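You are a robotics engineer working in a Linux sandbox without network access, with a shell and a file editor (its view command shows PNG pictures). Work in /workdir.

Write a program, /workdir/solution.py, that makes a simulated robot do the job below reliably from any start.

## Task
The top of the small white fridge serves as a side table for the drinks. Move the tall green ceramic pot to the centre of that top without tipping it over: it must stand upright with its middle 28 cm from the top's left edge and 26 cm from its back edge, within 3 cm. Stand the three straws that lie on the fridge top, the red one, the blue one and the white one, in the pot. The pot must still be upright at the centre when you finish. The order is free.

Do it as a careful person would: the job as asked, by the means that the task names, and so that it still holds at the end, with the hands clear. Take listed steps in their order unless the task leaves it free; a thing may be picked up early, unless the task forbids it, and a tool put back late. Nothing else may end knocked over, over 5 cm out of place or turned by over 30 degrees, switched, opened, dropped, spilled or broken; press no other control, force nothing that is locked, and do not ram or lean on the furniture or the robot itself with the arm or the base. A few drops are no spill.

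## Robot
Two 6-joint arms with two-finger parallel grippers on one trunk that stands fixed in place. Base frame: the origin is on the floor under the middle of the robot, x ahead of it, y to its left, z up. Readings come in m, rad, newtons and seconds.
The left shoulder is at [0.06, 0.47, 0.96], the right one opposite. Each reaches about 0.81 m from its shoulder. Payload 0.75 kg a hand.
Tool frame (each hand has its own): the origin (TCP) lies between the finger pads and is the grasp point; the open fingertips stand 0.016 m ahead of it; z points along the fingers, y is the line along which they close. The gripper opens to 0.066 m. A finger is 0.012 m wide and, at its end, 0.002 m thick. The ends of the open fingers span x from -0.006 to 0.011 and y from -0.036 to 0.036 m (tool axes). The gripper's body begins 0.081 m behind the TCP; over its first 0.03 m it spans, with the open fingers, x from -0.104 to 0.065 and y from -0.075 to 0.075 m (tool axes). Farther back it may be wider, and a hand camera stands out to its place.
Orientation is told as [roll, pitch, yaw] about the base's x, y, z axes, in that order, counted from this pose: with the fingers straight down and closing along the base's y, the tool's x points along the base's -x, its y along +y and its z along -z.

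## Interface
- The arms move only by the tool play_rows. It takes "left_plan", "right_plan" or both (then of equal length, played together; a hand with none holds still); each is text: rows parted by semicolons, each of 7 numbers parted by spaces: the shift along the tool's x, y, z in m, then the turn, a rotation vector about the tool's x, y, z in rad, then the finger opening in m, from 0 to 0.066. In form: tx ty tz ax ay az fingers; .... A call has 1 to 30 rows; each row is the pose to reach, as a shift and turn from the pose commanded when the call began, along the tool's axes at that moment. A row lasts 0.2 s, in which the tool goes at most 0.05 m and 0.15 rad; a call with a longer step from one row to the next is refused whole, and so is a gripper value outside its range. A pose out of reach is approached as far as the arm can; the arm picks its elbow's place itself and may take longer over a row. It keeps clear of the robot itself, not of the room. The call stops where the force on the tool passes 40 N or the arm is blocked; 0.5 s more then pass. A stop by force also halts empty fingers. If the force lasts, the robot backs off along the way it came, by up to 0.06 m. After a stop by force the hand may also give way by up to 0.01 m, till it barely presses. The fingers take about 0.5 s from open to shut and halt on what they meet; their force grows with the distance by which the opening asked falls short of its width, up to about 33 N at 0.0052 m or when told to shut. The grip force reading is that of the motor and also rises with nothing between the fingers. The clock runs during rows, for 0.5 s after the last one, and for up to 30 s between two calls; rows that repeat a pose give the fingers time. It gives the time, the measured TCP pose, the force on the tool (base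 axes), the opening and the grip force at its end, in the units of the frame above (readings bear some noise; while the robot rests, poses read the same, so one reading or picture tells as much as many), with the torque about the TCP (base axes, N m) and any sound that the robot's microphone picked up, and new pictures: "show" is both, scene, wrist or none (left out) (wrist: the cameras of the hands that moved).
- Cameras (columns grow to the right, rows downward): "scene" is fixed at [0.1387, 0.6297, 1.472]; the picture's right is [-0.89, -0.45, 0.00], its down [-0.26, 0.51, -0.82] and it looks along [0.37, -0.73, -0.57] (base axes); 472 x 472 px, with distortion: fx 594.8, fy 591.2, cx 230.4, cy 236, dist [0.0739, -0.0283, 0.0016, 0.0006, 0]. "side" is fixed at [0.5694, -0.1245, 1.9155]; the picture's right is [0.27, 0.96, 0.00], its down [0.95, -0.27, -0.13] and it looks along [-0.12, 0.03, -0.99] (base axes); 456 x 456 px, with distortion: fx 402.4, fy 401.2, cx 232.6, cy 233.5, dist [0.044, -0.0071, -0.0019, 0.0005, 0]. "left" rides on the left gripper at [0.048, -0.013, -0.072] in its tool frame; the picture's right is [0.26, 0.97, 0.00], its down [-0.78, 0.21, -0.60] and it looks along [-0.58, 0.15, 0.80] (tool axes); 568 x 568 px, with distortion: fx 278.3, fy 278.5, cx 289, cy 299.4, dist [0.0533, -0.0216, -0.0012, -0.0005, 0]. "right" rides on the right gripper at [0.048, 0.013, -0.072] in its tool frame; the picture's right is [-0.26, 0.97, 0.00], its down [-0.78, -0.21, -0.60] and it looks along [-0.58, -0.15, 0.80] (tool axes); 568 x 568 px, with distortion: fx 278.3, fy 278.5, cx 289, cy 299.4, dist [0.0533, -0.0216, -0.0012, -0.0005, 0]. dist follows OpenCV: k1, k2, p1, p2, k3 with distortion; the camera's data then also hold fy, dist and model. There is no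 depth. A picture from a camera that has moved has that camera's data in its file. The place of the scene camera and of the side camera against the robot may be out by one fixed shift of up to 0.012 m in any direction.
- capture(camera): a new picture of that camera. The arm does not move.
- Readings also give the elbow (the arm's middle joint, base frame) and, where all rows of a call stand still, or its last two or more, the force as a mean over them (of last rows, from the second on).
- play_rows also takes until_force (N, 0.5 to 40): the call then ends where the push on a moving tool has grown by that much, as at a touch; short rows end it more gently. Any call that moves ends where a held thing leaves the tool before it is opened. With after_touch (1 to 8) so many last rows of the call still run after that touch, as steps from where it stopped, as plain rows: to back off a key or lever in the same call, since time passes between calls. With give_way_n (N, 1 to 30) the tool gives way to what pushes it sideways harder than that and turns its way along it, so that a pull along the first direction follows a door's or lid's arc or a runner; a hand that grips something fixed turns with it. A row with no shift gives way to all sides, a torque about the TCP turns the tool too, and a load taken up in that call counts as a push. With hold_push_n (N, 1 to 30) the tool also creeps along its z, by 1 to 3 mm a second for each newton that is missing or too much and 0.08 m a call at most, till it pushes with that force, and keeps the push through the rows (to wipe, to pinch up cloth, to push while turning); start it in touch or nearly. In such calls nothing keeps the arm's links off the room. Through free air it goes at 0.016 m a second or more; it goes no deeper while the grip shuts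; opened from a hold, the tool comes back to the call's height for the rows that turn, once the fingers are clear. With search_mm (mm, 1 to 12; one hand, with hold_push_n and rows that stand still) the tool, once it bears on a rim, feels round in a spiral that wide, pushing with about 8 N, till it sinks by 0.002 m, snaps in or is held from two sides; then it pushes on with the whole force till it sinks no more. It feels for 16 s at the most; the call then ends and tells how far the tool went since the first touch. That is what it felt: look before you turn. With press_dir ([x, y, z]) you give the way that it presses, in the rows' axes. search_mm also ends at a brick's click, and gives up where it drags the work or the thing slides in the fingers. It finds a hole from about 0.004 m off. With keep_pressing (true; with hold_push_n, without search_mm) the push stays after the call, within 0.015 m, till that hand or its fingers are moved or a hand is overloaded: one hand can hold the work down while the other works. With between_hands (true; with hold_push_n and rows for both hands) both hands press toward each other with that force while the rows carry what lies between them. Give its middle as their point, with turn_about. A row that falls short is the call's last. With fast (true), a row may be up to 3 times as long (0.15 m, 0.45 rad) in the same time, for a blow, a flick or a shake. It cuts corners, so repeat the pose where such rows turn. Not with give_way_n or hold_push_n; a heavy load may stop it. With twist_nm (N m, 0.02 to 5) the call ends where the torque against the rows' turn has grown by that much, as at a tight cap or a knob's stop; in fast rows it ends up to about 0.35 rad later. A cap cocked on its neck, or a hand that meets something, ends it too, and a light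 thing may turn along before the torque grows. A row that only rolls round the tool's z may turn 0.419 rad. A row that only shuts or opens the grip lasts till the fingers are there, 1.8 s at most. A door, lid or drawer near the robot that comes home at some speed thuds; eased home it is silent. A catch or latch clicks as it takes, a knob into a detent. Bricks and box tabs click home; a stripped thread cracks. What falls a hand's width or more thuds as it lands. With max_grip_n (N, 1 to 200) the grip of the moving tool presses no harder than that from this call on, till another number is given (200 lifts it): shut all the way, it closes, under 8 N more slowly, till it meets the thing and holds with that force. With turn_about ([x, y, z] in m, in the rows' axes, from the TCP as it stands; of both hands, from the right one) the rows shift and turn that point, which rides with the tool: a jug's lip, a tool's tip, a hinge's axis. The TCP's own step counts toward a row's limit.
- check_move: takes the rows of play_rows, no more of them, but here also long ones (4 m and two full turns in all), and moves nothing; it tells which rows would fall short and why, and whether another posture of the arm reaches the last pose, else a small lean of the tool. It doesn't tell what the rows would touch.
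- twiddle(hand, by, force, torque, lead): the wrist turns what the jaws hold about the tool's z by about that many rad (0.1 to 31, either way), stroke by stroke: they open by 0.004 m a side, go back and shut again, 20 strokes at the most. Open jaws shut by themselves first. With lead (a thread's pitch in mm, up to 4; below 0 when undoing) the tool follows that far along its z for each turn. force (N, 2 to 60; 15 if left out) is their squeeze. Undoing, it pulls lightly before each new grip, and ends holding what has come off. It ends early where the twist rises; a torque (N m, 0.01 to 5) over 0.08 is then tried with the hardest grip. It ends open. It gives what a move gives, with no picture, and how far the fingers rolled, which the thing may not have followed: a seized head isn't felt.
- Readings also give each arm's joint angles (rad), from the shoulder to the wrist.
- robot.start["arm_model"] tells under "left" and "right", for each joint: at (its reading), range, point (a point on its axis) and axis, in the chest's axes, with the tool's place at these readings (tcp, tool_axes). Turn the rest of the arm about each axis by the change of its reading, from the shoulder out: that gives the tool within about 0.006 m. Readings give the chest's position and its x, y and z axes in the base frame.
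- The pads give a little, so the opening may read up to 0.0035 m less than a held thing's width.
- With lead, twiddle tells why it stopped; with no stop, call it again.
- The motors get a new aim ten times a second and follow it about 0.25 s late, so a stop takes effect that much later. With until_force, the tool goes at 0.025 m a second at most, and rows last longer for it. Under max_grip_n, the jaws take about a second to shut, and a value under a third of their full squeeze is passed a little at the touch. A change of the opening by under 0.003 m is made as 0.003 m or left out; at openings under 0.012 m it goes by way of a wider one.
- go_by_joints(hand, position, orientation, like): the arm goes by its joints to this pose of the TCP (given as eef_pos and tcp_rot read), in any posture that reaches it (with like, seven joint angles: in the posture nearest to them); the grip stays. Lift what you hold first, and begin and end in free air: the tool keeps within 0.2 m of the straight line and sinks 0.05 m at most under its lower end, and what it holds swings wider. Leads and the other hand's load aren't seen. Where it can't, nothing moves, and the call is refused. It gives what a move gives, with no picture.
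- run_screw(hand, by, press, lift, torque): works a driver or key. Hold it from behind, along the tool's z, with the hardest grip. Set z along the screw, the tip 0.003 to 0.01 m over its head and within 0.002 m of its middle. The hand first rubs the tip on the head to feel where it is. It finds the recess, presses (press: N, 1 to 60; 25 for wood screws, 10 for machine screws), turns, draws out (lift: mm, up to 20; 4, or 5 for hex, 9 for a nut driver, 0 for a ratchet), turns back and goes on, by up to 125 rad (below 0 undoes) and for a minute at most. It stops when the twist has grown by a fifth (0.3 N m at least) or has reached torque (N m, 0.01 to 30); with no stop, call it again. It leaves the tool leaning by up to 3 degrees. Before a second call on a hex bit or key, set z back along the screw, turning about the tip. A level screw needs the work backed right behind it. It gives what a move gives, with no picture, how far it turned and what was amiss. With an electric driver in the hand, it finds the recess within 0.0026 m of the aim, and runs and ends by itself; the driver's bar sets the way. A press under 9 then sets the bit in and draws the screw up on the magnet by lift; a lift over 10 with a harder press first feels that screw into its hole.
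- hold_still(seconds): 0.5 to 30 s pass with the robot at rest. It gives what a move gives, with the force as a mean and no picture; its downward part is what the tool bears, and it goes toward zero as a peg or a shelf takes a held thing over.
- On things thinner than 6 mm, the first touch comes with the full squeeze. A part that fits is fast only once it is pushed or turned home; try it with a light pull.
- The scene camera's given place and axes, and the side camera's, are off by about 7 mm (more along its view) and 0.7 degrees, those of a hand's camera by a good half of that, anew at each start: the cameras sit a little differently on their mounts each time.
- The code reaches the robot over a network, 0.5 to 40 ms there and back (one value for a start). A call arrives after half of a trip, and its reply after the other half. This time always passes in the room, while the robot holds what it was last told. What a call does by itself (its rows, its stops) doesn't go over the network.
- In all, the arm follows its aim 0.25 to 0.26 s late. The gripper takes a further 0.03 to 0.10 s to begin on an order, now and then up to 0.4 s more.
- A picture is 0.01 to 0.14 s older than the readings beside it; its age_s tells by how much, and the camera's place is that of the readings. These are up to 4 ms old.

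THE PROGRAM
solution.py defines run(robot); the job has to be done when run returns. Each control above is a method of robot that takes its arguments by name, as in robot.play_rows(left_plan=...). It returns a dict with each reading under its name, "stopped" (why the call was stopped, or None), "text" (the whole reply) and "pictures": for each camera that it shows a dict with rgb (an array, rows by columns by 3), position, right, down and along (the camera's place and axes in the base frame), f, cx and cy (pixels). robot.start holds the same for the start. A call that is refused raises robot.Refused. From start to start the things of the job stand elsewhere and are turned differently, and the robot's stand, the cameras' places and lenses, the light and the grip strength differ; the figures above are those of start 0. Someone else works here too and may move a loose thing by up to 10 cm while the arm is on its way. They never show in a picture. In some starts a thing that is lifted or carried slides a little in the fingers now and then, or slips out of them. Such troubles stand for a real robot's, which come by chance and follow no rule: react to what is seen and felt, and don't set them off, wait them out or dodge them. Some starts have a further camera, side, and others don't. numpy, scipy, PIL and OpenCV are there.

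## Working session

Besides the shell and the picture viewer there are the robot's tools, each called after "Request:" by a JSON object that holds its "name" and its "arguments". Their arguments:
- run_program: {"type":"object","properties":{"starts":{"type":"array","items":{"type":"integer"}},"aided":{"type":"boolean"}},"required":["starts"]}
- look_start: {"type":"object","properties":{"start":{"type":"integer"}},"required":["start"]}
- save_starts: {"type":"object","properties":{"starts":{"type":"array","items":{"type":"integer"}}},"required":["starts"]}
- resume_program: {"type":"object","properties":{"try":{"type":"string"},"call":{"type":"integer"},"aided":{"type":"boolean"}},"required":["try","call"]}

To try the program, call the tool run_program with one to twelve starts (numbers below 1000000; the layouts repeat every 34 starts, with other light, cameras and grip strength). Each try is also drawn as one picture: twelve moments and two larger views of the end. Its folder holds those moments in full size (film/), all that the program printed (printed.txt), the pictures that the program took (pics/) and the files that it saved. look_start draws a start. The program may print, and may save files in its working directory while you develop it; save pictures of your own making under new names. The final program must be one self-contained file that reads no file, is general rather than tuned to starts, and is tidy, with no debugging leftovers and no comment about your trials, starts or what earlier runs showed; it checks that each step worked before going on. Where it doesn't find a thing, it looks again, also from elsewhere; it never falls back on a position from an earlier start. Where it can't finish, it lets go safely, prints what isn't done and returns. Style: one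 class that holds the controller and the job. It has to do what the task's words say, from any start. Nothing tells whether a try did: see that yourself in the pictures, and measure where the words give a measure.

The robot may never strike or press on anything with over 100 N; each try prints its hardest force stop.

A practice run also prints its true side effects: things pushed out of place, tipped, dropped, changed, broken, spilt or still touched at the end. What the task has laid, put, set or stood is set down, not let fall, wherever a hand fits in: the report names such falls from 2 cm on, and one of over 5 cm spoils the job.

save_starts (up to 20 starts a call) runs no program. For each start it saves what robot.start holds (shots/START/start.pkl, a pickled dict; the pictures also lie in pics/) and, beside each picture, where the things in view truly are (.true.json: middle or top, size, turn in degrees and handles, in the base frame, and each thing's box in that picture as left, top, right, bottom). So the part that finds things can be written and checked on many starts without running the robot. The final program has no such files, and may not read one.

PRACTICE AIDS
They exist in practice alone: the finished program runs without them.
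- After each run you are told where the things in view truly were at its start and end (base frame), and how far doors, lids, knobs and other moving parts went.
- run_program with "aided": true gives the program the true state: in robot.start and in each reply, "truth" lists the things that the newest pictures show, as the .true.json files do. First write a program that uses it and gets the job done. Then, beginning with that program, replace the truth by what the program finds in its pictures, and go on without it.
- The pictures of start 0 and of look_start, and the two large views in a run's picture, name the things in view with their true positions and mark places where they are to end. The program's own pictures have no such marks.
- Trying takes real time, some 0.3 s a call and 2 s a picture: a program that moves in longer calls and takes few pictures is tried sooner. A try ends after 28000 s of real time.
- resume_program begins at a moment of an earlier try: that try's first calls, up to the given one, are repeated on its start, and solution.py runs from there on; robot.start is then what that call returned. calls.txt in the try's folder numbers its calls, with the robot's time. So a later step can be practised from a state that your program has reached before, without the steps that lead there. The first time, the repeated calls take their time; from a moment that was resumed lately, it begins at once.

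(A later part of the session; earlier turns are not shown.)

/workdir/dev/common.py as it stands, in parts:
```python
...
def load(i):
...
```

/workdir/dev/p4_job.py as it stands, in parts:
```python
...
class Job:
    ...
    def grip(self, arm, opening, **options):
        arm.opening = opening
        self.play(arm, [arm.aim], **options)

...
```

Request:
{"name": "run_program", "arguments": {"starts": [2,5,12], "aided": true}}

```text
start 2: the program ran to its end; ended at 142 s after 127 calls; force stops 0; side effects: none; picture: runs/011_start2/film.png
truly, at the start (base frame, m): straw cup middle [0.541, -0.004, 0.898], turned -81.0 degrees; fridge top top [0.6, -0.06, 0.85], turned -90.0 degrees; straw middle [0.578, -0.15, 0.853], turned -90.0 degrees; straw cup top [0.541, -0.004, 0.859], turned -81.0 degrees; straw middle [0.578, -0.22, 0.853], turned -90.0 degrees; straw middle [0.598, -0.29, 0.853], turned -90.0 degrees; sponge middle [0.402, 0.571, 0.926]; dish brush middle [0.38, 0.41, 0.93], turned -85.0 degrees; dish cloth middle [0.572, 0.438, 0.911], its own corners [[0.445, 0.556, 0.913], [0.452, 0.319, 0.911], [0.692, 0.325, 0.911], [0.684, 0.562, 0.911]], 100% lying open
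truly, at the end (base frame, m): straw cup middle [0.541, -0.004, 0.898], turned -81.0 degrees; fridge top top [0.6, -0.06, 0.85], turned -90.0 degrees; straw middle [0.578, -0.15, 0.853], turned -90.0 degrees; straw cup top [0.541, -0.004, 0.859], turned -81.0 degrees; straw middle [0.578, -0.22, 0.853], turned -90.0 degrees; straw middle [0.598, -0.29, 0.853], turned -90.0 degrees; sponge middle [0.402, 0.571, 0.926]; dish brush middle [0.38, 0.41, 0.93], turned -85.0 degrees; dish cloth middle [0.572, 0.438, 0.911], its own corners [[0.445, 0.556, 0.913], [0.452, 0.319, 0.911], [0.692, 0.325, 0.911], [0.684, 0.562, 0.911]], 100% lying open; dish soap middle [0.78, 0.48, 1.022], turned -98.0 degrees

start 5: the program ran to its end; ended at 156 s after 127 calls; force stops 0; side effects: none; picture: runs/011_start5/film.png
truly, at the start (base frame, m): straw cup middle [0.592, 0.115, 0.898], turned -171.0 degrees; fridge top top [0.6, -0.06, 0.85], turned -90.0 degrees; straw middle [0.578, -0.15, 0.853], turned -90.0 degrees; straw cup top [0.592, 0.115, 0.859], turned -171.0 degrees; straw middle [0.578, -0.22, 0.853], turned -90.0 degrees; straw middle [0.598, -0.29, 0.853], turned -90.0 degrees; sponge middle [0.402, 0.571, 0.926]; dish brush middle [0.38, 0.41, 0.93], turned -85.0 degrees; dish cloth middle [0.572, 0.438, 0.911], its own corners [[0.444, 0.556, 0.913], [0.452, 0.319, 0.911], [0.692, 0.325, 0.911], [0.684, 0.562, 0.911]], 100% lying open
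truly, at the end (base frame, m): straw cup middle [0.592, 0.115, 0.898], turned -171.0 degrees; fridge top top [0.6, -0.06, 0.85], turned -90.0 degrees; straw middle [0.578, -0.15, 0.853], turned -90.0 degrees; straw cup top [0.592, 0.115, 0.859], turned -171.0 degrees; straw middle [0.578, -0.22, 0.853], turned -90.0 degrees; straw middle [0.598, -0.29, 0.853], turned -90.0 degrees; sponge middle [0.402, 0.571, 0.926]; dish brush middle [0.38, 0.41, 0.93], turned -85.0 degrees; dish cloth middle [0.572, 0.438, 0.911], its own corners [[0.444, 0.556, 0.913], [0.452, 0.319, 0.911], [0.692, 0.325, 0.911], [0.684, 0.562, 0.911]], 100% lying open

start 12: the program ran to its end; ended at 155 s after 127 calls; force stops 0; side effects: none; picture: runs/011_start12/film.png
truly, at the start (base frame, m): straw cup middle [0.411, -0.034, 0.898], turned -81.0 degrees; fridge top top [0.6, -0.16, 0.85], turned -90.0 degrees; straw middle [0.578, -0.25, 0.853], turned -90.0 degrees; straw cup top [0.411, -0.034, 0.859], turned -81.0 degrees; straw middle [0.578, -0.32, 0.853], turned -90.0 degrees; straw middle [0.598, -0.39, 0.853], turned -90.0 degrees; dish brush middle [0.38, 0.31, 0.93], turned -85.0 degrees
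truly, at the end (base frame, m): straw cup middle [0.411, -0.034, 0.898], turned -81.0 degrees; fridge top top [0.6, -0.16, 0.85], turned -90.0 degrees; straw middle [0.578, -0.25, 0.853], turned -90.0 degrees; straw cup top [0.411, -0.034, 0.859], turned -81.0 degrees; straw middle [0.578, -0.32, 0.853], turned -90.0 degrees; straw middle [0.598, -0.39, 0.853], turned -90.0 degrees; dish brush middle [0.38, 0.31, 0.93], turned -85.0 degrees
```

```bash
cd /workdir/runs; python3 -B -c "
import pickle,numpy as np
for s in(2,5,12):
    L=pickle.load(open(f'011_start{s}/grip.pkl','rb')); print('start',s)
    tags=list(dict.fromkeys(l[0] for l in L))
    for t in tags:
        if t in('D0','E0','C0','G0'): continue
        x=[l for l in L if l[0]==t]
        print(' %-4s %4.1f R'%(t,x[0][1][-1]),' '.join('%.1f'%l[3] for l in x),' L',' '.join('%.1f'%l[5] for l in x),' t',' '.join('%.1f'%l[2] for l in x))
"
```

```text
start 2
 A30  30.0 R 29.9 29.9 29.9 29.9 29.9 29.9 29.9 29.9 29.9 29.9  L 29.9 29.9 29.9 29.9 29.9 29.9 29.9 29.9 29.9 29.9  t 1.0 0.9 0.9 1.0 0.9 0.9 1.0 0.9 0.9 0.9
 B30   5.5 R 6.1 6.1 6.1 6.1 6.1 6.1 6.1 6.1 6.1 6.1  L 6.1 6.1 6.1 6.1 6.1 6.1 6.1 6.1 6.1 6.1  t 0.9 0.9 0.9 0.9 0.9 0.9 0.9 0.9 0.9 1.0
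 A12  12.0 R 11.9 11.9 11.9 11.9 11.9 11.9 11.9 11.9 11.9 11.9  L 11.9 11.9 11.9 11.9 11.9 11.9 11.9 11.9 11.9 11.6  t 0.9 0.9 1.0 0.9 0.9 1.1 0.9 0.9 0.9 0.9
 B12   5.5 R 6.1 6.1 6.1 6.1 6.1 6.1 6.1 6.1 6.1 6.1  L 6.1 6.1 6.1 6.1 6.1 5.8 5.8 5.8 5.5 5.2  t 0.7 0.9 0.9 0.9 0.9 1.0 0.7 0.9 1.0 0.9
 A8.6  8.6 R 8.1 8.7 9.3 9.0 7.8 9.3 8.7 8.1 8.7 9.6  L 8.1 7.8 7.8 7.5 8.4 9.0 9.3 9.3 8.7 8.1  t 0.7 1.6 1.2 1.2 1.2 1.2 0.7 1.3 1.2 1.3
 B8.6  5.5 R 5.5 4.6 6.4 5.8 5.5 6.4 6.1 6.4 4.9 4.9  L 5.8 4.9 4.9 5.2 6.4 5.8 4.6 6.4 5.2 6.4  t 1.2 0.9 1.3 1.2 1.3 0.9 1.2 1.1 1.2 0.9
 C     5.5 R 5.2 6.1 4.9 5.8 6.7 6.7  L 7.0 7.2 5.2 5.8 5.2 5.5  t 3.9 3.9 4.2 3.7 4.4 3.7
 D1    6.5 R 5.5 7.2 7.0 5.8  L 7.0 6.1 6.4 6.7  t 1.0 0.9 0.9 1.0
 D2    6.0 R 5.5 7.2 7.0 5.8  L 7.0 6.1 6.4 6.7  t 0.7 0.7 0.7 0.7
 D3    5.5 R 5.5 6.4 7.0 5.8  L 7.0 6.1 6.4 6.7  t 0.7 1.3 0.7 0.7
 E1   19.0 R 19.7 19.7 19.7  L 19.7 19.7 19.7  t 0.7 0.7 0.7
 E2   18.0 R 19.7 19.7 19.7  L 19.7 19.7 19.7  t 0.7 0.7 0.7
 E3   17.0 R 16.8 16.8 16.8  L 16.5 16.5 16.5  t 1.3 1.3 1.2
 E4   16.0 R 16.8 16.8 16.8  L 16.5 16.5 16.5  t 0.7 0.7 0.8
 F0    2.0 R 1.4 2.0 2.0 2.9 1.2 2.3  L 1.2 1.2 2.6 1.7 1.7 1.4  t 0.9 1.7 1.5 1.7 1.5 1.6
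 F     5.5 R 4.9 6.1 6.1 5.8 4.6 4.6  L 6.4 4.6 5.5 5.5 5.5 4.9  t 0.7 0.9 1.3 0.7 1.3 1.2
 G     5.5 R 4.9 6.1 6.1 6.1  L 6.1 6.1 6.1 6.1  t 1.5 1.6 1.5 1.3
 G2    5.5 R 4.9 6.1 6.1 6.1  L 6.1 6.1 6.1 6.1  t 0.7 0.7 0.7 0.7
start 5
 A30  30.0 R 29.9 29.9 29.9 29.9 29.9 29.9 29.9 29.9 29.9 29.9  L 29.9 29.9 29.9 29.9 29.9 29.9 29.9 29.9 29.9 29.9  t 1.0 0.9 1.3 1.0 0.9 0.9 1.3 1.0 1.4 0.9
 B30   5.5 R 6.0 6.0 6.0 6.0 6.0 6.0 6.0 6.0 6.0 6.0  L 6.0 6.0 6.0 6.0 6.0 6.0 6.0 6.0 6.0 6.0  t 0.9 1.0 0.9 0.9 1.0 1.2 0.9 0.9 0.9 1.0
 A12  12.0 R 12.0 12.0 12.0 12.0 12.0 12.0 12.0 12.0 12.0 12.0  L 12.0 12.0 12.0 12.0 12.0 12.0 12.0 12.0 12.0 12.0  t 0.9 1.0 1.4 1.3 1.3 0.7 1.0 0.9 1.7 1.3
 B12   5.5 R 6.0 6.0 6.0 6.0 6.0 6.0 6.0 6.0 6.0 6.0  L 6.0 6.0 6.0 6.0 6.0 6.0 6.0 6.0 6.0 6.0  t 0.9 0.7 0.7 1.0 1.0 0.9 0.9 1.0 1.0 1.0
 A8.6  8.6 R 8.0 7.8 7.6 8.5 7.8 9.2 8.5 9.4 9.2 8.5  L 8.0 8.0 7.8 7.8 8.7 8.5 8.3 9.4 7.8 9.4  t 0.7 2.1 1.2 1.3 1.6 1.2 0.7 1.7 1.7 1.2
 B8.6  5.5 R 6.0 5.7 5.3 4.8 5.5 6.2 4.6 4.6 6.2 5.1  L 6.0 6.0 6.0 5.3 5.3 5.1 4.8 4.8 5.7 5.1  t 1.2 1.2 1.2 0.9 1.3 1.3 1.2 1.1 0.9 1.2
 C     5.5 R 6.2 5.5 5.5 5.7 5.5 6.4  L 5.1 6.2 6.4 6.0 6.0 6.0  t 3.6 4.2 3.9 3.9 3.7 3.6
 D1    6.5 R 6.9 5.7 7.4 7.4  L 6.2 6.2 6.4 6.9  t 0.9 0.9 1.0 0.9
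 D2    6.0 R 6.9 5.7 7.4 7.4  L 6.2 6.2 6.4 6.9  t 0.8 0.7 0.7 0.7
 D3    5.5 R 6.9 5.7 4.6 4.8  L 6.2 6.2 6.4 6.9  t 0.7 0.8 1.2 1.0
 E1   19.0 R 19.8 19.8 19.8  L 19.8 19.8 19.8  t 0.7 0.7 0.7
 E2   18.0 R 16.8 16.8 16.8  L 19.8 19.8 19.8  t 0.8 0.8 1.2
 E3   17.0 R 16.8 16.8 16.8  L 16.8 16.8 16.8  t 1.2 1.2 0.8
 E4   16.0 R 16.8 16.8 16.8  L 16.8 16.8 16.8  t 0.8 0.7 0.7
 F0    2.0 R 1.6 1.6 2.1 3.0 1.6 1.6  L 1.6 11.3 2.8 1.8 3.0 0.9  t 0.9 1.2 1.2 1.7 1.5 1.5
 F     5.5 R 5.3 5.1 6.2 6.0 5.3 5.1  L 5.1 5.1 5.5 5.7 5.7 6.2  t 1.2 1.2 1.2 1.7 1.7 1.3
 G     5.5 R 6.2 6.4 4.8 5.5  L 6.2 6.2 4.6 5.1  t 1.5 1.6 1.6 1.3
 G2    5.5 R 6.2 6.4 4.8 5.5  L 6.2 6.2 4.6 5.1  t 0.8 0.7 0.7 0.7
start 12
 A30  30.0 R 30.1 30.1 30.1 30.1 30.1 30.1 30.1 30.1 30.1 30.1  L 30.1 30.1 30.1 30.1 30.1 30.1 30.1 30.1 30.1 30.1  t 1.0 1.0 0.9 0.9 0.9 1.0 1.0 1.4 0.9 1.3
 B30   5.5 R 6.1 6.1 6.1 6.1 6.1 6.1 6.1 6.1 6.1 6.1  L 6.1 6.1 6.1 6.1 6.1 6.1 6.1 6.1 6.1 6.1  t 0.9 0.9 1.0 1.0 0.9 0.9 0.9 0.9 1.0 1.0
 A12  12.0 R 12.2 12.2 12.2 12.2 12.2 12.2 12.2 12.2 12.2 12.2  L 12.2 12.2 12.2 12.2 12.2 12.2 12.2 12.2 12.2 12.2  t 0.9 1.0 1.0 0.9 0.9 0.7 1.2 1.0 1.0 0.9
 B12   5.5 R 6.1 6.1 6.1 6.1 6.1 6.1 6.1 6.1 6.1 6.1  L 6.1 6.1 6.1 6.1 6.1 6.1 6.1 6.1 6.1 6.1  t 0.9 1.1 0.9 1.2 0.8 0.9 0.9 0.9 0.9 1.0
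 A8.6  8.6 R 8.0 7.7 9.3 9.0 7.7 8.3 7.7 9.0 8.6 8.3  L 8.0 7.7 8.0 8.6 9.3 8.3 9.3 9.0 8.3 8.6  t 1.8 0.7 1.6 1.3 2.1 1.3 1.6 1.3 1.7 2.0
 B8.6  5.5 R 5.8 5.8 4.5 5.8 5.1 4.8 5.8 6.4 6.1 4.8  L 5.8 5.1 6.1 4.5 6.1 4.5 5.4 6.1 6.4 5.4  t 1.0 1.3 1.0 1.2 0.9 1.1 1.2 1.2 1.3 1.3
 C     5.5 R 5.4 5.8 6.1 6.7 6.7 7.0  L 7.0 6.1 5.8 6.7 6.1 6.4  t 4.2 3.8 3.8 3.6 3.7 3.7
 D1    6.5 R 6.1 6.1 6.1 6.4  L 7.0 5.8 5.8 7.0  t 0.9 0.9 0.9 1.0
 D2    6.0 R 6.1 6.1 6.1 6.4  L 7.0 5.8 5.8 7.0  t 0.8 0.8 0.7 0.7
 D3    5.5 R 6.1 6.1 6.1 6.4  L 7.0 5.8 5.8 7.0  t 0.7 0.7 0.8 0.7
 E1   19.0 R 20.2 20.2 20.2  L 20.2 20.2 20.2  t 0.7 0.8 0.7
 E2   18.0 R 17.3 17.3 17.3  L 17.3 17.3 17.3  t 1.3 1.2 1.2
 E3   17.0 R 17.3 17.3 17.3  L 17.3 17.3 17.3  t 0.7 0.8 0.8
 E4   16.0 R 17.3 17.3 17.3  L 17.3 17.3 17.3  t 0.8 0.7 0.7
 F0    2.0 R 2.6 2.2 1.3 1.9 1.9 2.2  L 2.6 1.9 1.0 2.9 2.2 1.9  t 1.0 1.8 1.7 1.7 1.3 1.7
 F     5.5 R 5.1 6.4 6.4 5.8 5.8 4.5  L 5.1 5.8 6.1 5.8 6.4 5.4  t 2.4 0.7 1.0 1.7 1.2 1.3
 G     5.5 R 5.4 4.5 5.1 6.1  L 5.1 6.1 6.4 4.8  t 1.6 1.5 1.5 1.5
 G2    5.5 R 5.4 4.5 5.1 6.1  L 5.1 6.1 6.4 4.8  t 0.7 0.7 0.8 0.8
```

```bash
cd /workdir; cat > solution.py <<'EOF'
import numpy as np, pickle
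def run(robot):
    log=[]; t=[0]
    def g(tag,*ws,**k):
        p=';'.join('0 0 0 0 0 0 %.5f'%(w*1e-3) for w in ws)
        r=robot.play_rows(right_plan=p,left_plan=p,**k)
        log.append((tag,ws,round(r['t']-t[0],2),r['right_grip_width']*1e3,r['right_grasp_force'],r['left_grip_width']*1e3,r['left_grasp_force'])); t[0]=r['t']
    for k in range(3):
      for a in (30,20,16,13):
        for b in (5.5,5,4.5,4,3.5): g('A%g'%a,a); g('B%g>%g'%(a,b),b)
    for k in range(4):
        g('x',9); g('x',5.5); g('N30',30); g('N',4.5)
    for k in range(4):
        g('x',30); g('M',22,14,4.5)
    pickle.dump(log,open('grip.pkl','wb'))
EOF
cat > dev/gr.py <<'EOF'
import pickle,sys,glob
for f in sorted(glob.glob(f'/workdir/runs/{sys.argv[1]}_*/grip.pkl')):
    L=pickle.load(open(f,'rb')); print(f)
    for t in dict.fromkeys(l[0] for l in L):
        if t=='x' or (len(sys.argv)>2 and t[0] not in sys.argv[2]): continue
        x=[l for l in L if l[0]==t][:8]
        print(' %-8s R'%t,' '.join('%.1f/%.1f'%l[3:5] for l in x),' L',' '.join('%.1f/%.1f'%l[5:7] for l in x))
EOF
python3 -B dev/gr.py 011 DG
```

```text
/workdir/runs/011_start12/grip.pkl
 D0       R 12.2/0.1 12.2/0.0 12.2/0.1 12.2/0.0  L 12.5/0.1 11.8/0.1 11.8/0.1 11.5/0.1
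 D1       R 6.1/0.0 6.1/0.0 6.1/0.0 6.4/0.0  L 7.0/0.0 5.8/0.1 5.8/0.0 7.0/0.1
 D2       R 6.1/0.0 6.1/0.0 6.1/0.0 6.4/0.0  L 7.0/0.0 5.8/0.0 5.8/0.0 7.0/0.2
 D3       R 6.1/0.0 6.1/0.1 6.1/0.0 6.4/0.0  L 7.0/0.0 5.8/0.0 5.8/0.1 7.0/0.0
 G0       R 11.5/0.0 12.2/0.1 11.5/0.2 12.2/0.1  L 11.5/0.1 12.2/0.2 12.2/0.2 12.5/0.1
 G        R 5.4/0.0 4.5/0.0 5.1/0.1 6.1/0.0  L 5.1/0.0 6.1/0.1 6.4/0.2 4.8/0.0
 G2       R 5.4/0.1 4.5/0.0 5.1/0.0 6.1/0.1  L 5.1/0.1 6.1/0.1 6.4/0.1 4.8/0.0
/workdir/runs/011_start2/grip.pkl
 D0       R 11.9/0.1 11.6/0.0 12.5/0.1 11.9/0.1  L 11.6/0.2 12.2/0.1 12.2/0.1 12.2/0.1
 D1       R 5.5/0.0 7.2/0.1 7.0/0.1 5.8/0.0  L 7.0/0.1 6.1/0.0 6.4/0.0 6.7/0.1
 D2       R 5.5/0.1 7.2/0.1 7.0/0.1 5.8/0.1  L 7.0/0.1 6.1/0.1 6.4/0.1 6.7/0.1
 D3       R 5.5/0.1 6.4/0.0 7.0/0.0 5.8/0.0  L 7.0/0.0 6.1/0.1 6.4/0.1 6.7/0.0
 G0       R 12.5/0.0 11.9/0.1 11.9/0.0 12.2/0.0  L 11.9/0.1 11.9/0.1 11.9/0.0 11.9/0.1
 G        R 4.9/0.0 6.1/0.1 6.1/0.0 6.1/0.2  L 6.1/0.1 6.1/0.0 6.1/0.0 6.1/0.0
 G2       R 4.9/0.0 6.1/0.0 6.1/0.0 6.1/0.0  L 6.1/0.1 6.1/0.1 6.1/0.1 6.1/0.1
/workdir/runs/011_start5/grip.pkl
 D0       R 12.4/0.1 11.7/0.0 11.7/0.1 11.7/0.0  L 12.0/0.1 12.2/0.0 12.2/0.1 12.4/0.1
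 D1       R 6.9/0.0 5.7/0.0 7.4/0.0 7.4/0.2  L 6.2/0.1 6.2/0.1 6.4/0.0 6.9/0.1
 D2       R 6.9/0.0 5.7/0.0 7.4/0.1 7.4/0.0  L 6.2/0.2 6.2/0.0 6.4/0.1 6.9/0.0
 D3       R 6.9/0.2 5.7/0.2 4.6/0.1 4.8/0.1  L 6.2/0.0 6.2/0.1 6.4/0.0 6.9/0.0
 G0       R 12.2/0.1 12.2/0.0 12.4/0.1 11.7/0.0  L 12.2/0.0 12.2/0.1 12.2/0.0 12.4/0.2
 G        R 6.2/0.1 6.4/0.1 4.8/0.1 5.5/0.1  L 6.2/0.1 6.2/0.0 4.6/0.1 5.1/0.0
 G2       R 6.2/0.1 6.4/0.1 4.8/0.0 5.5/0.0  L 6.2/0.0 6.2/0.0 4.6/0.1 5.1/0.1
```

Request:
{"name": "run_program", "arguments": {"starts": [5,16], "aided": true}}

```text
start 5: the program ran to its end; ended at 152 s after 144 calls; force stops 0; side effects: none; picture: runs/012_start5/film.png
truly, at the start (base frame, m): straw cup middle [0.592, 0.115, 0.898], turned -171.0 degrees; fridge top top [0.6, -0.06, 0.85], turned -90.0 degrees; straw middle [0.578, -0.15, 0.853], turned -90.0 degrees; straw cup top [0.592, 0.115, 0.859], turned -171.0 degrees; straw middle [0.578, -0.22, 0.853], turned -90.0 degrees; straw middle [0.598, -0.29, 0.853], turned -90.0 degrees; sponge middle [0.402, 0.571, 0.926]; dish brush middle [0.38, 0.41, 0.93], turned -85.0 degrees; dish cloth middle [0.572, 0.438, 0.911], its own corners [[0.444, 0.556, 0.913], [0.452, 0.319, 0.911], [0.692, 0.325, 0.911], [0.684, 0.562, 0.911]], 100% lying open
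truly, at the end (base frame, m): straw cup middle [0.592, 0.115, 0.898], turned -171.0 degrees; fridge top top [0.6, -0.06, 0.85], turned -90.0 degrees; straw middle [0.578, -0.15, 0.853], turned -90.0 degrees; straw cup top [0.592, 0.115, 0.859], turned -171.0 degrees; straw middle [0.578, -0.22, 0.853], turned -90.0 degrees; straw middle [0.598, -0.29, 0.853], turned -90.0 degrees; sponge middle [0.402, 0.571, 0.926]; dish brush middle [0.38, 0.41, 0.93], turned -85.0 degrees; dish cloth middle [0.572, 0.438, 0.911], its own corners [[0.444, 0.556, 0.913], [0.452, 0.319, 0.911], [0.692, 0.325, 0.911], [0.684, 0.562, 0.911]], 100% lying open

start 16: the program ran to its end; ended at 135 s after 144 calls; force stops 0; side effects: none; picture: runs/012_start16/film.png
truly, at the start (base frame, m): straw cup middle [0.574, 0.108, 0.898], turned -101.0 degrees; fridge top top [0.6, -0.01, 0.85], turned -90.0 degrees; straw middle [0.578, -0.1, 0.853], turned -90.0 degrees; straw cup top [0.574, 0.108, 0.859], turned -101.0 degrees; straw middle [0.578, -0.17, 0.853], turned -90.0 degrees; straw middle [0.598, -0.24, 0.853], turned -90.0 degrees; sponge middle [0.402, 0.621, 0.926]; dish brush middle [0.38, 0.46, 0.93], turned -85.0 degrees; dish cloth middle [0.572, 0.488, 0.911], its own corners [[0.445, 0.606, 0.913], [0.452, 0.369, 0.911], [0.692, 0.375, 0.911], [0.684, 0.612, 0.911]], 100% lying open
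truly, at the end (base frame, m): straw cup middle [0.574, 0.108, 0.898], turned -101.0 degrees; fridge top top [0.6, -0.01, 0.85], turned -90.0 degrees; straw middle [0.578, -0.1, 0.853], turned -90.0 degrees; straw cup top [0.574, 0.108, 0.859], turned -101.0 degrees; straw middle [0.578, -0.17, 0.853], turned -90.0 degrees; straw middle [0.598, -0.24, 0.853], turned -90.0 degrees; sponge middle [0.402, 0.621, 0.926]; dish brush middle [0.38, 0.46, 0.93], turned -85.0 degrees; dish cloth middle [0.572, 0.488, 0.911], its own corners [[0.445, 0.606, 0.913], [0.452, 0.369, 0.911], [0.692, 0.375, 0.911], [0.684, 0.612, 0.911]], 100% lying open
```

```bash
python3 -B /workdir/dev/gr.py 012
```

```text
/workdir/runs/012_start16/grip.pkl
 A30      R 30.1/0.0 30.1/0.0 30.1/0.0 30.1/0.0 30.1/0.0 30.1/0.1 30.1/0.0 30.1/0.1  L 30.1/0.1 30.1/0.1 30.1/0.1 30.1/0.2 30.1/0.1 30.1/0.1 30.1/0.0 30.1/0.0
 B30>5.5  R 5.9/0.0 5.9/0.1 6.1/0.1  L 5.9/0.0 6.1/0.1 6.5/0.0
 B30>5    R 5.9/0.1 5.9/0.1 4.1/0.1  L 5.9/0.1 4.1/0.1 4.7/0.1
 B30>4.5  R 4.0/0.0 4.0/0.0 4.1/0.0  L 4.0/0.0 4.3/0.0 5.6/0.0
 B30>4    R 4.0/0.0 4.0/0.0 4.3/0.0  L 4.0/0.0 4.7/0.0 4.9/0.1
 B30>3.5  R 4.0/0.1 4.0/0.0 2.9/0.2  L 4.0/0.0 3.1/0.0 4.0/0.0
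 A20      R 20.0/0.1 20.0/0.0 20.0/0.0 20.0/0.1 20.0/0.0 20.0/0.1 20.0/0.1 20.0/0.0  L 20.0/0.1 20.0/0.0 20.0/0.1 20.0/0.0 20.0/0.0 20.2/0.0 20.2/0.0 20.5/0.0
 B20>5.5  R 5.9/0.0 5.9/0.1 5.6/0.0  L 5.9/0.0 6.1/0.0 5.8/0.0
 B20>5    R 5.9/0.1 5.9/0.0 5.2/0.0  L 5.9/0.2 4.5/0.0 5.6/0.0
 B20>4.5  R 4.0/0.0 4.0/0.1 4.3/0.1  L 4.0/0.0 4.9/0.0 5.0/0.1
 B20>4    R 4.0/0.0 4.1/0.0 4.9/0.0  L 4.0/0.0 4.0/0.0 4.1/0.0
 B20>3.5  R 4.0/0.1 4.1/0.2 3.6/0.2  L 4.0/0.0 3.8/0.0 4.1/0.0
 A16      R 16.0/0.0 16.0/0.0 16.0/0.0 16.0/0.0 16.0/0.0 16.0/0.0 16.4/0.0 15.5/0.2  L 16.0/0.2 16.0/0.2 16.0/0.0 16.0/0.1 16.0/0.0 15.8/0.1 15.5/0.0 16.0/0.1
 B16>5.5  R 5.9/0.1 6.3/0.0 5.2/0.0  L 5.9/0.0 5.6/0.1 6.5/0.0
 B16>5    R 5.9/0.1 4.5/0.0 4.3/0.0  L 5.9/0.0 5.0/0.0 4.9/0.1
 B16>4.5  R 4.0/0.1 5.0/0.0 4.9/0.0  L 4.0/0.1 4.0/0.0 3.8/0.1
 B16>4    R 4.0/0.0 4.0/0.0 3.6/0.0  L 4.0/0.1 4.1/0.2 3.4/0.1
 B16>3.5  R 4.0/0.1 4.1/0.1 3.2/0.0  L 4.0/0.1 4.1/0.1 3.1/0.0
 A13      R 13.0/0.0 13.0/0.1 13.0/0.1 13.0/0.1 13.0/0.1 13.1/0.1 13.1/0.0 13.3/0.1  L 13.0/0.0 13.0/0.0 13.0/0.1 12.8/0.1 12.4/0.0 13.1/0.2 13.3/0.0 12.4/0.0
 B13>5.5  R 5.9/0.0 6.1/0.1 6.5/0.0  L 5.9/0.0 6.3/0.0 5.9/0.0
 B13>5    R 5.9/0.0 4.3/0.1 4.9/0.1  L 5.9/0.1 4.5/0.1 5.8/0.0
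 B13>4.5  R 4.0/0.1 4.5/0.1 3.8/0.1  L 3.8/0.1 5.0/0.1 3.8/0.0
 B13>4    R 4.0/0.0 5.0/0.1 3.4/0.0  L 3.4/0.0 4.1/0.0 3.2/0.0
 B13>3.5  R 4.0/0.1 4.0/0.1 2.7/0.3  L 3.1/0.0 4.1/0.0 2.5/0.1
 N30      R 29.9/0.0 29.7/0.0 29.9/0.0 29.5/0.2  L 29.5/0.0 30.1/0.1 29.9/0.0 30.2/0.1
 N        R 3.8/0.0 5.6/0.1 3.8/0.1 5.2/0.0  L 5.0/0.0 4.0/0.1 3.8/0.1 4.7/0.1
 M        R 4.7/0.1 5.2/0.0 4.9/0.1 3.6/0.1  L 5.2/0.0 4.5/0.0 3.4/0.0 5.0/0.0
/workdir/runs/012_start5/grip.pkl
 A30      R 29.9/0.0 29.9/0.1 29.9/0.0 29.9/0.0 29.9/0.1 29.9/0.0 29.9/0.1 29.9/0.1  L 29.9/0.1 29.9/0.0 29.9/0.1 29.9/0.0 29.9/0.0 29.9/0.1 29.9/0.1 29.9/0.1
 B30>5.5  R 6.0/0.0 6.0/0.1 5.5/0.1  L 6.0/0.2 6.0/0.0 5.3/0.0
 B30>5    R 6.0/0.1 6.0/0.0 4.8/0.0  L 6.0/0.0 6.0/0.0 4.6/0.0
 B30>4.5  R 3.9/0.0 3.9/0.0 3.9/0.0  L 3.9/0.0 3.9/0.1 5.3/0.0
 B30>4    R 3.9/0.1 3.9/0.1 3.7/0.1  L 3.9/0.2 3.9/0.1 4.6/0.1
 B30>3.5  R 3.9/0.0 3.9/0.2 3.5/0.0  L 3.9/0.1 3.9/0.1 3.0/0.0
 A20      R 20.0/0.1 20.0/0.1 20.0/0.0 20.0/0.0 20.0/0.0 20.0/0.1 20.0/0.1 20.0/0.1  L 20.0/0.0 20.0/0.0 20.0/0.1 20.0/0.0 20.0/0.1 20.0/0.2 20.0/0.1 20.0/0.0
 B20>5.5  R 6.0/0.1 6.0/0.1 4.8/0.1  L 6.0/0.1 6.0/0.1 6.2/0.0
 B20>5    R 6.0/0.1 6.0/0.2 5.7/0.0  L 6.0/0.0 6.0/0.0 4.6/0.1
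 B20>4.5  R 3.9/0.1 3.9/0.0 5.3/0.1  L 3.9/0.1 3.9/0.1 5.3/0.1
 B20>4    R 3.9/0.0 3.9/0.1 4.8/0.1  L 3.9/0.1 3.9/0.1 4.4/0.1
 B20>3.5  R 3.9/0.0 3.9/0.1 3.5/0.1  L 3.9/0.0 3.9/0.1 2.8/0.0
 A16      R 16.1/0.0 16.1/0.0 16.1/0.0 16.1/0.0 16.1/0.0 15.9/0.2 15.9/0.0 15.4/0.1  L 16.1/0.1 16.1/0.0 16.1/0.0 16.1/0.1 16.1/0.1 16.1/0.0 16.1/0.0 16.1/0.0
 B16>5.5  R 6.0/0.0 5.7/0.0 5.1/0.0  L 6.0/0.0 6.0/0.1 5.5/0.1
 B16>5    R 6.0/0.1 5.5/0.2 3.9/0.0  L 6.0/0.1 6.0/0.1 5.1/0.1
 B16>4.5  R 3.9/0.0 5.1/0.1 3.9/0.1  L 3.9/0.1 3.9/0.1 3.9/0.0
 B16>4    R 3.9/0.1 3.9/0.1 4.1/0.1  L 3.9/0.1 4.1/0.0 3.9/0.1
 B16>3.5  R 3.9/0.0 3.9/0.1 4.1/0.1  L 3.9/0.0 4.1/0.1 3.9/0.1
 A13      R 13.1/0.1 13.1/0.1 13.1/0.0 13.1/0.0 13.1/0.0 13.1/0.1 13.1/0.1 13.1/0.1  L 13.1/0.1 13.1/0.2 13.1/0.1 13.1/0.2 13.1/0.1 13.1/0.0 13.1/0.1 13.6/0.1
 B13>5.5  R 6.0/0.1 6.0/0.1 6.2/0.1  L 6.0/0.1 6.2/0.0 6.2/0.2
 B13>5    R 6.0/0.0 4.1/0.1 4.6/0.1  L 6.0/0.0 4.6/0.0 4.1/0.1
 B13>4.5  R 3.9/0.1 4.1/0.1 5.3/0.1  L 3.9/0.0 4.8/0.1 4.4/0.1
 B13>4    R 3.9/0.0 4.4/0.0 4.4/0.0  L 3.9/0.0 3.9/0.1 4.6/0.0
 B13>3.5  R 3.9/0.0 2.8/0.2 2.5/0.0  L 3.9/0.0 3.7/0.1 3.5/0.0
 N30      R 29.7/0.1 29.7/0.1 30.4/0.2 30.4/0.0  L 30.4/0.0 29.9/0.0 29.7/0.1 30.1/0.2
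 N        R 5.3/0.1 5.3/0.1 4.6/0.1 4.8/0.1  L 4.8/0.0 3.9/0.1 5.3/0.1 4.4/0.0
 M        R 3.5/0.0 5.1/0.0 4.1/0.0 4.4/0.0  L 4.8/0.1 3.7/0.0 5.3/0.0 4.6/0.1
```

```bash
cd /workdir/dev; ls; wc -l p*.py; cat gr.py; python3 -B gr.py 012 | head -80
```

```text
a.txt
b.txt
build.py
common.py
crop.png
crop.py
e1.py
e2.py
exp1.py
exp2.py
exp3.py
f1.py
gr.py
harness.py
kin.py
lib0.py
o.png
p0_head.py
p1_view.py
p2_things.py
p3_arm.py
p4_job.py
parts.py
pics.py
r1.py
r2.py
sheet.py
sheet_right.png
sheet_scene.png
sheet_side.png
summ.py
t_err.py
t_find.py
t_kin.py
t_reg.py
t_rim.py
t_rim2.py
tr.py
   88 p0_head.py
  177 p1_view.py
  183 p2_things.py
  102 p3_arm.py
  374 p4_job.py
    4 parts.py
   12 pics.py
  940 total
import pickle,sys,glob
for f in sorted(glob.glob(f'/workdir/runs/{sys.argv[1]}_*/grip.pkl')):
    L=pickle.load(open(f,'rb')); print(f)
    for t in dict.fromkeys(l[0] for l in L):
        if t=='x' or (len(sys.argv)>2 and t[0] not in sys.argv[2]): continue
        x=[l for l in L if l[0]==t][:8]
        print(' %-8s R'%t,' '.join('%.1f/%.1f'%l[3:5] for l in x),' L',' '.join('%.1f/%.1f'%l[5:7] for l in x))
/workdir/runs/012_start16/grip.pkl
 A30      R 30.1/0.0 30.1/0.0 30.1/0.0 30.1/0.0 30.1/0.0 30.1/0.1 30.1/0.0 30.1/0.1  L 30.1/0.1 30.1/0.1 30.1/0.1 30.1/0.2 30.1/0.1 30.1/0.1 30.1/0.0 30.1/0.0
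 B30>5.5  R 5.9/0.0 5.9/0.1 6.1/0.1  L 5.9/0.0 6.1/0.1 6.5/0.0
 B30>5    R 5.9/0.1 5.9/0.1 4.1/0.1  L 5.9/0.1 4.1/0.1 4.7/0.1
 B30>4.5  R 4.0/0.0 4.0/0.0 4.1/0.0  L 4.0/0.0 4.3/0.0 5.6/0.0
 B30>4    R 4.0/0.0 4.0/0.0 4.3/0.0  L 4.0/0.0 4.7/0.0 4.9/0.1
 B30>3.5  R 4.0/0.1 4.0/0.0 2.9/0.2  L 4.0/0.0 3.1/0.0 4.0/0.0
 A20      R 20.0/0.1 20.0/0.0 20.0/0.0 20.0/0.1 20.0/0.0 20.0/0.1 20.0/0.1 20.0/0.0  L 20.0/0.1 20.0/0.0 20.0/0.1 20.0/0.0 20.0/0.0 20.2/0.0 20.2/0.0 20.5/0.0
 B20>5.5  R 5.9/0.0 5.9/0.1 5.6/0.0  L 5.9/0.0 6.1/0.0 5.8/0.0
 B20>5    R 5.9/0.1 5.9/0.0 5.2/0.0  L 5.9/0.2 4.5/0.0 5.6/0.0
 B20>4.5  R 4.0/0.0 4.0/0.1 4.3/0.1  L 4.0/0.0 4.9/0.0 5.0/0.1
 B20>4    R 4.0/0.0 4.1/0.0 4.9/0.0  L 4.0/0.0 4.0/0.0 4.1/0.0
 B20>3.5  R 4.0/0.1 4.1/0.2 3.6/0.2  L 4.0/0.0 3.8/0.0 4.1/0.0
 A16      R 16.0/0.0 16.0/0.0 16.0/0.0 16.0/0.0 16.0/0.0 16.0/0.0 16.4/0.0 15.5/0.2  L 16.0/0.2 16.0/0.2 16.0/0.0 16.0/0.1 16.0/0.0 15.8/0.1 15.5/0.0 16.0/0.1
 B16>5.5  R 5.9/0.1 6.3/0.0 5.2/0.0  L 5.9/0.0 5.6/0.1 6.5/0.0
 B16>5    R 5.9/0.1 4.5/0.0 4.3/0.0  L 5.9/0.0 5.0/0.0 4.9/0.1
 B16>4.5  R 4.0/0.1 5.0/0.0 4.9/0.0  L 4.0/0.1 4.0/0.0 3.8/0.1
 B16>4    R 4.0/0.0 4.0/0.0 3.6/0.0  L 4.0/0.1 4.1/0.2 3.4/0.1
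 B16>3.5  R 4.0/0.1 4.1/0.1 3.2/0.0  L 4.0/0.1 4.1/0.1 3.1/0.0
 A13      R 13.0/0.0 13.0/0.1 13.0/0.1 13.0/0.1 13.0/0.1 13.1/0.1 13.1/0.0 13.3/0.1  L 13.0/0.0 13.0/0.0 13.0/0.1 12.8/0.1 12.4/0.0 13.1/0.2 13.3/0.0 12.4/0.0
 B13>5.5  R 5.9/0.0 6.1/0.1 6.5/0.0  L 5.9/0.0 6.3/0.0 5.9/0.0
 B13>5    R 5.9/0.0 4.3/0.1 4.9/0.1  L 5.9/0.1 4.5/0.1 5.8/0.0
 B13>4.5  R 4.0/0.1 4.5/0.1 3.8/0.1  L 3.8/0.1 5.0/0.1 3.8/0.0
 B13>4    R 4.0/0.0 5.0/0.1 3.4/0.0  L 3.4/0.0 4.1/0.0 3.2/0.0
 B13>3.5  R 4.0/0.1 4.0/0.1 2.7/0.3  L 3.1/0.0 4.1/0.0 2.5/0.1
 N30      R 29.9/0.0 29.7/0.0 29.9/0.0 29.5/0.2  L 29.5/0.0 30.1/0.1 29.9/0.0 30.2/0.1
 N        R 3.8/0.0 5.6/0.1 3.8/0.1 5.2/0.0  L 5.0/0.0 4.0/0.1 3.8/0.1 4.7/0.1
 M        R 4.7/0.1 5.2/0.0 4.9/0.1 3.6/0.1  L 5.2/0.0 4.5/0.0 3.4/0.0 5.0/0.0
/workdir/runs/012_start5/grip.pkl
 A30      R 29.9/0.0 29.9/0.1 29.9/0.0 29.9/0.0 29.9/0.1 29.9/0.0 29.9/0.1 29.9/0.1  L 29.9/0.1 29.9/0.0 29.9/0.1 29.9/0.0 29.9/0.0 29.9/0.1 29.9/0.1 29.9/0.1
 B30>5.5  R 6.0/0.0 6.0/0.1 5.5/0.1  L 6.0/0.2 6.0/0.0 5.3/0.0
 B30>5    R 6.0/0.1 6.0/0.0 4.8/0.0  L 6.0/0.0 6.0/0.0 4.6/0.0
 B30>4.5  R 3.9/0.0 3.9/0.0 3.9/0.0  L 3.9/0.0 3.9/0.1 5.3/0.0
 B30>4    R 3.9/0.1 3.9/0.1 3.7/0.1  L 3.9/0.2 3.9/0.1 4.6/0.1
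 B30>3.5  R 3.9/0.0 3.9/0.2 3.5/0.0  L 3.9/0.1 3.9/0.1 3.0/0.0
 A20      R 20.0/0.1 20.0/0.1 20.0/0.0 20.0/0.0 20.0/0.0 20.0/0.1 20.0/0.1 20.0/0.1  L 20.0/0.0 20.0/0.0 20.0/0.1 20.0/0.0 20.0/0.1 20.0/0.2 20.0/0.1 20.0/0.0
 B20>5.5  R 6.0/0.1 6.0/0.1 4.8/0.1  L 6.0/0.1 6.0/0.1 6.2/0.0
 B20>5    R 6.0/0.1 6.0/0.2 5.7/0.0  L 6.0/0.0 6.0/0.0 4.6/0.1
 B20>4.5  R 3.9/0.1 3.9/0.0 5.3/0.1  L 3.9/0.1 3.9/0.1 5.3/0.1
 B20>4    R 3.9/0.0 3.9/0.1 4.8/0.1  L 3.9/0.1 3.9/0.1 4.4/0.1
 B20>3.5  R 3.9/0.0 3.9/0.1 3.5/0.1  L 3.9/0.0 3.9/0.1 2.8/0.0
 A16      R 16.1/0.0 16.1/0.0 16.1/0.0 16.1/0.0 16.1/0.0 15.9/0.2 15.9/0.0 15.4/0.1  L 16.1/0.1 16.1/0.0 16.1/0.0 16.1/0.1 16.1/0.1 16.1/0.0 16.1/0.0 16.1/0.0
 B16>5.5  R 6.0/0.0 5.7/0.0 5.1/0.0  L 6.0/0.0 6.0/0.1 5.5/0.1
 B16>5    R 6.0/0.1 5.5/0.2 3.9/0.0  L 6.0/0.1 6.0/0.1 5.1/0.1
 B16>4.5  R 3.9/0.0 5.1/0.1 3.9/0.1  L 3.9/0.1 3.9/0.1 3.9/0.0
 B16>4    R 3.9/0.1 3.9/0.1 4.1/0.1  L 3.9/0.1 4.1/0.0 3.9/0.1
 B16>3.5  R 3.9/0.0 3.9/0.1 4.1/0.1  L 3.9/0.0 4.1/0.1 3.9/0.1
 A13      R 13.1/0.1 13.1/0.1 13.1/0.0 13.1/0.0 13.1/0.0 13.1/0.1 13.1/0.1 13.1/0.1  L 13.1/0.1 13.1/0.2 13.1/0.1 13.1/0.2 13.1/0.1 13.1/0.0 13.1/0.1 13.6/0.1
 B13>5.5  R 6.0/0.1 6.0/0.1 6.2/0.1  L 6.0/0.1 6.2/0.0 6.2/0.2
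 B13>5    R 6.0/0.0 4.1/0.1 4.6/0.1  L 6.0/0.0 4.6/0.0 4.1/0.1
 B13>4.5  R 3.9/0.1 4.1/0.1 5.3/0.1  L 3.9/0.0 4.8/0.1 4.4/0.1
 B13>4    R 3.9/0.0 4.4/0.0 4.4/0.0  L 3.9/0.0 3.9/0.1 4.6/0.0
 B13>3.5  R 3.9/0.0 2.8/0.2 2.5/0.0  L 3.9/0.0 3.7/0.1 3.5/0.0
 N30      R 29.7/0.1 29.7/0.1 30.4/0.2 30.4/0.0  L 30.4/0.0 29.9/0.0 29.7/0.1 30.1/0.2
 N        R 5.3/0.1 5.3/0.1 4.6/0.1 4.8/0.1  L 4.8/0.0 3.9/0.1 5.3/0.1 4.4/0.0
 M        R 3.5/0.0 5.1/0.0 4.1/0.0 4.4/0.0  L 4.8/0.1 3.7/0.0 5.3/0.0 4.6/0.1
```

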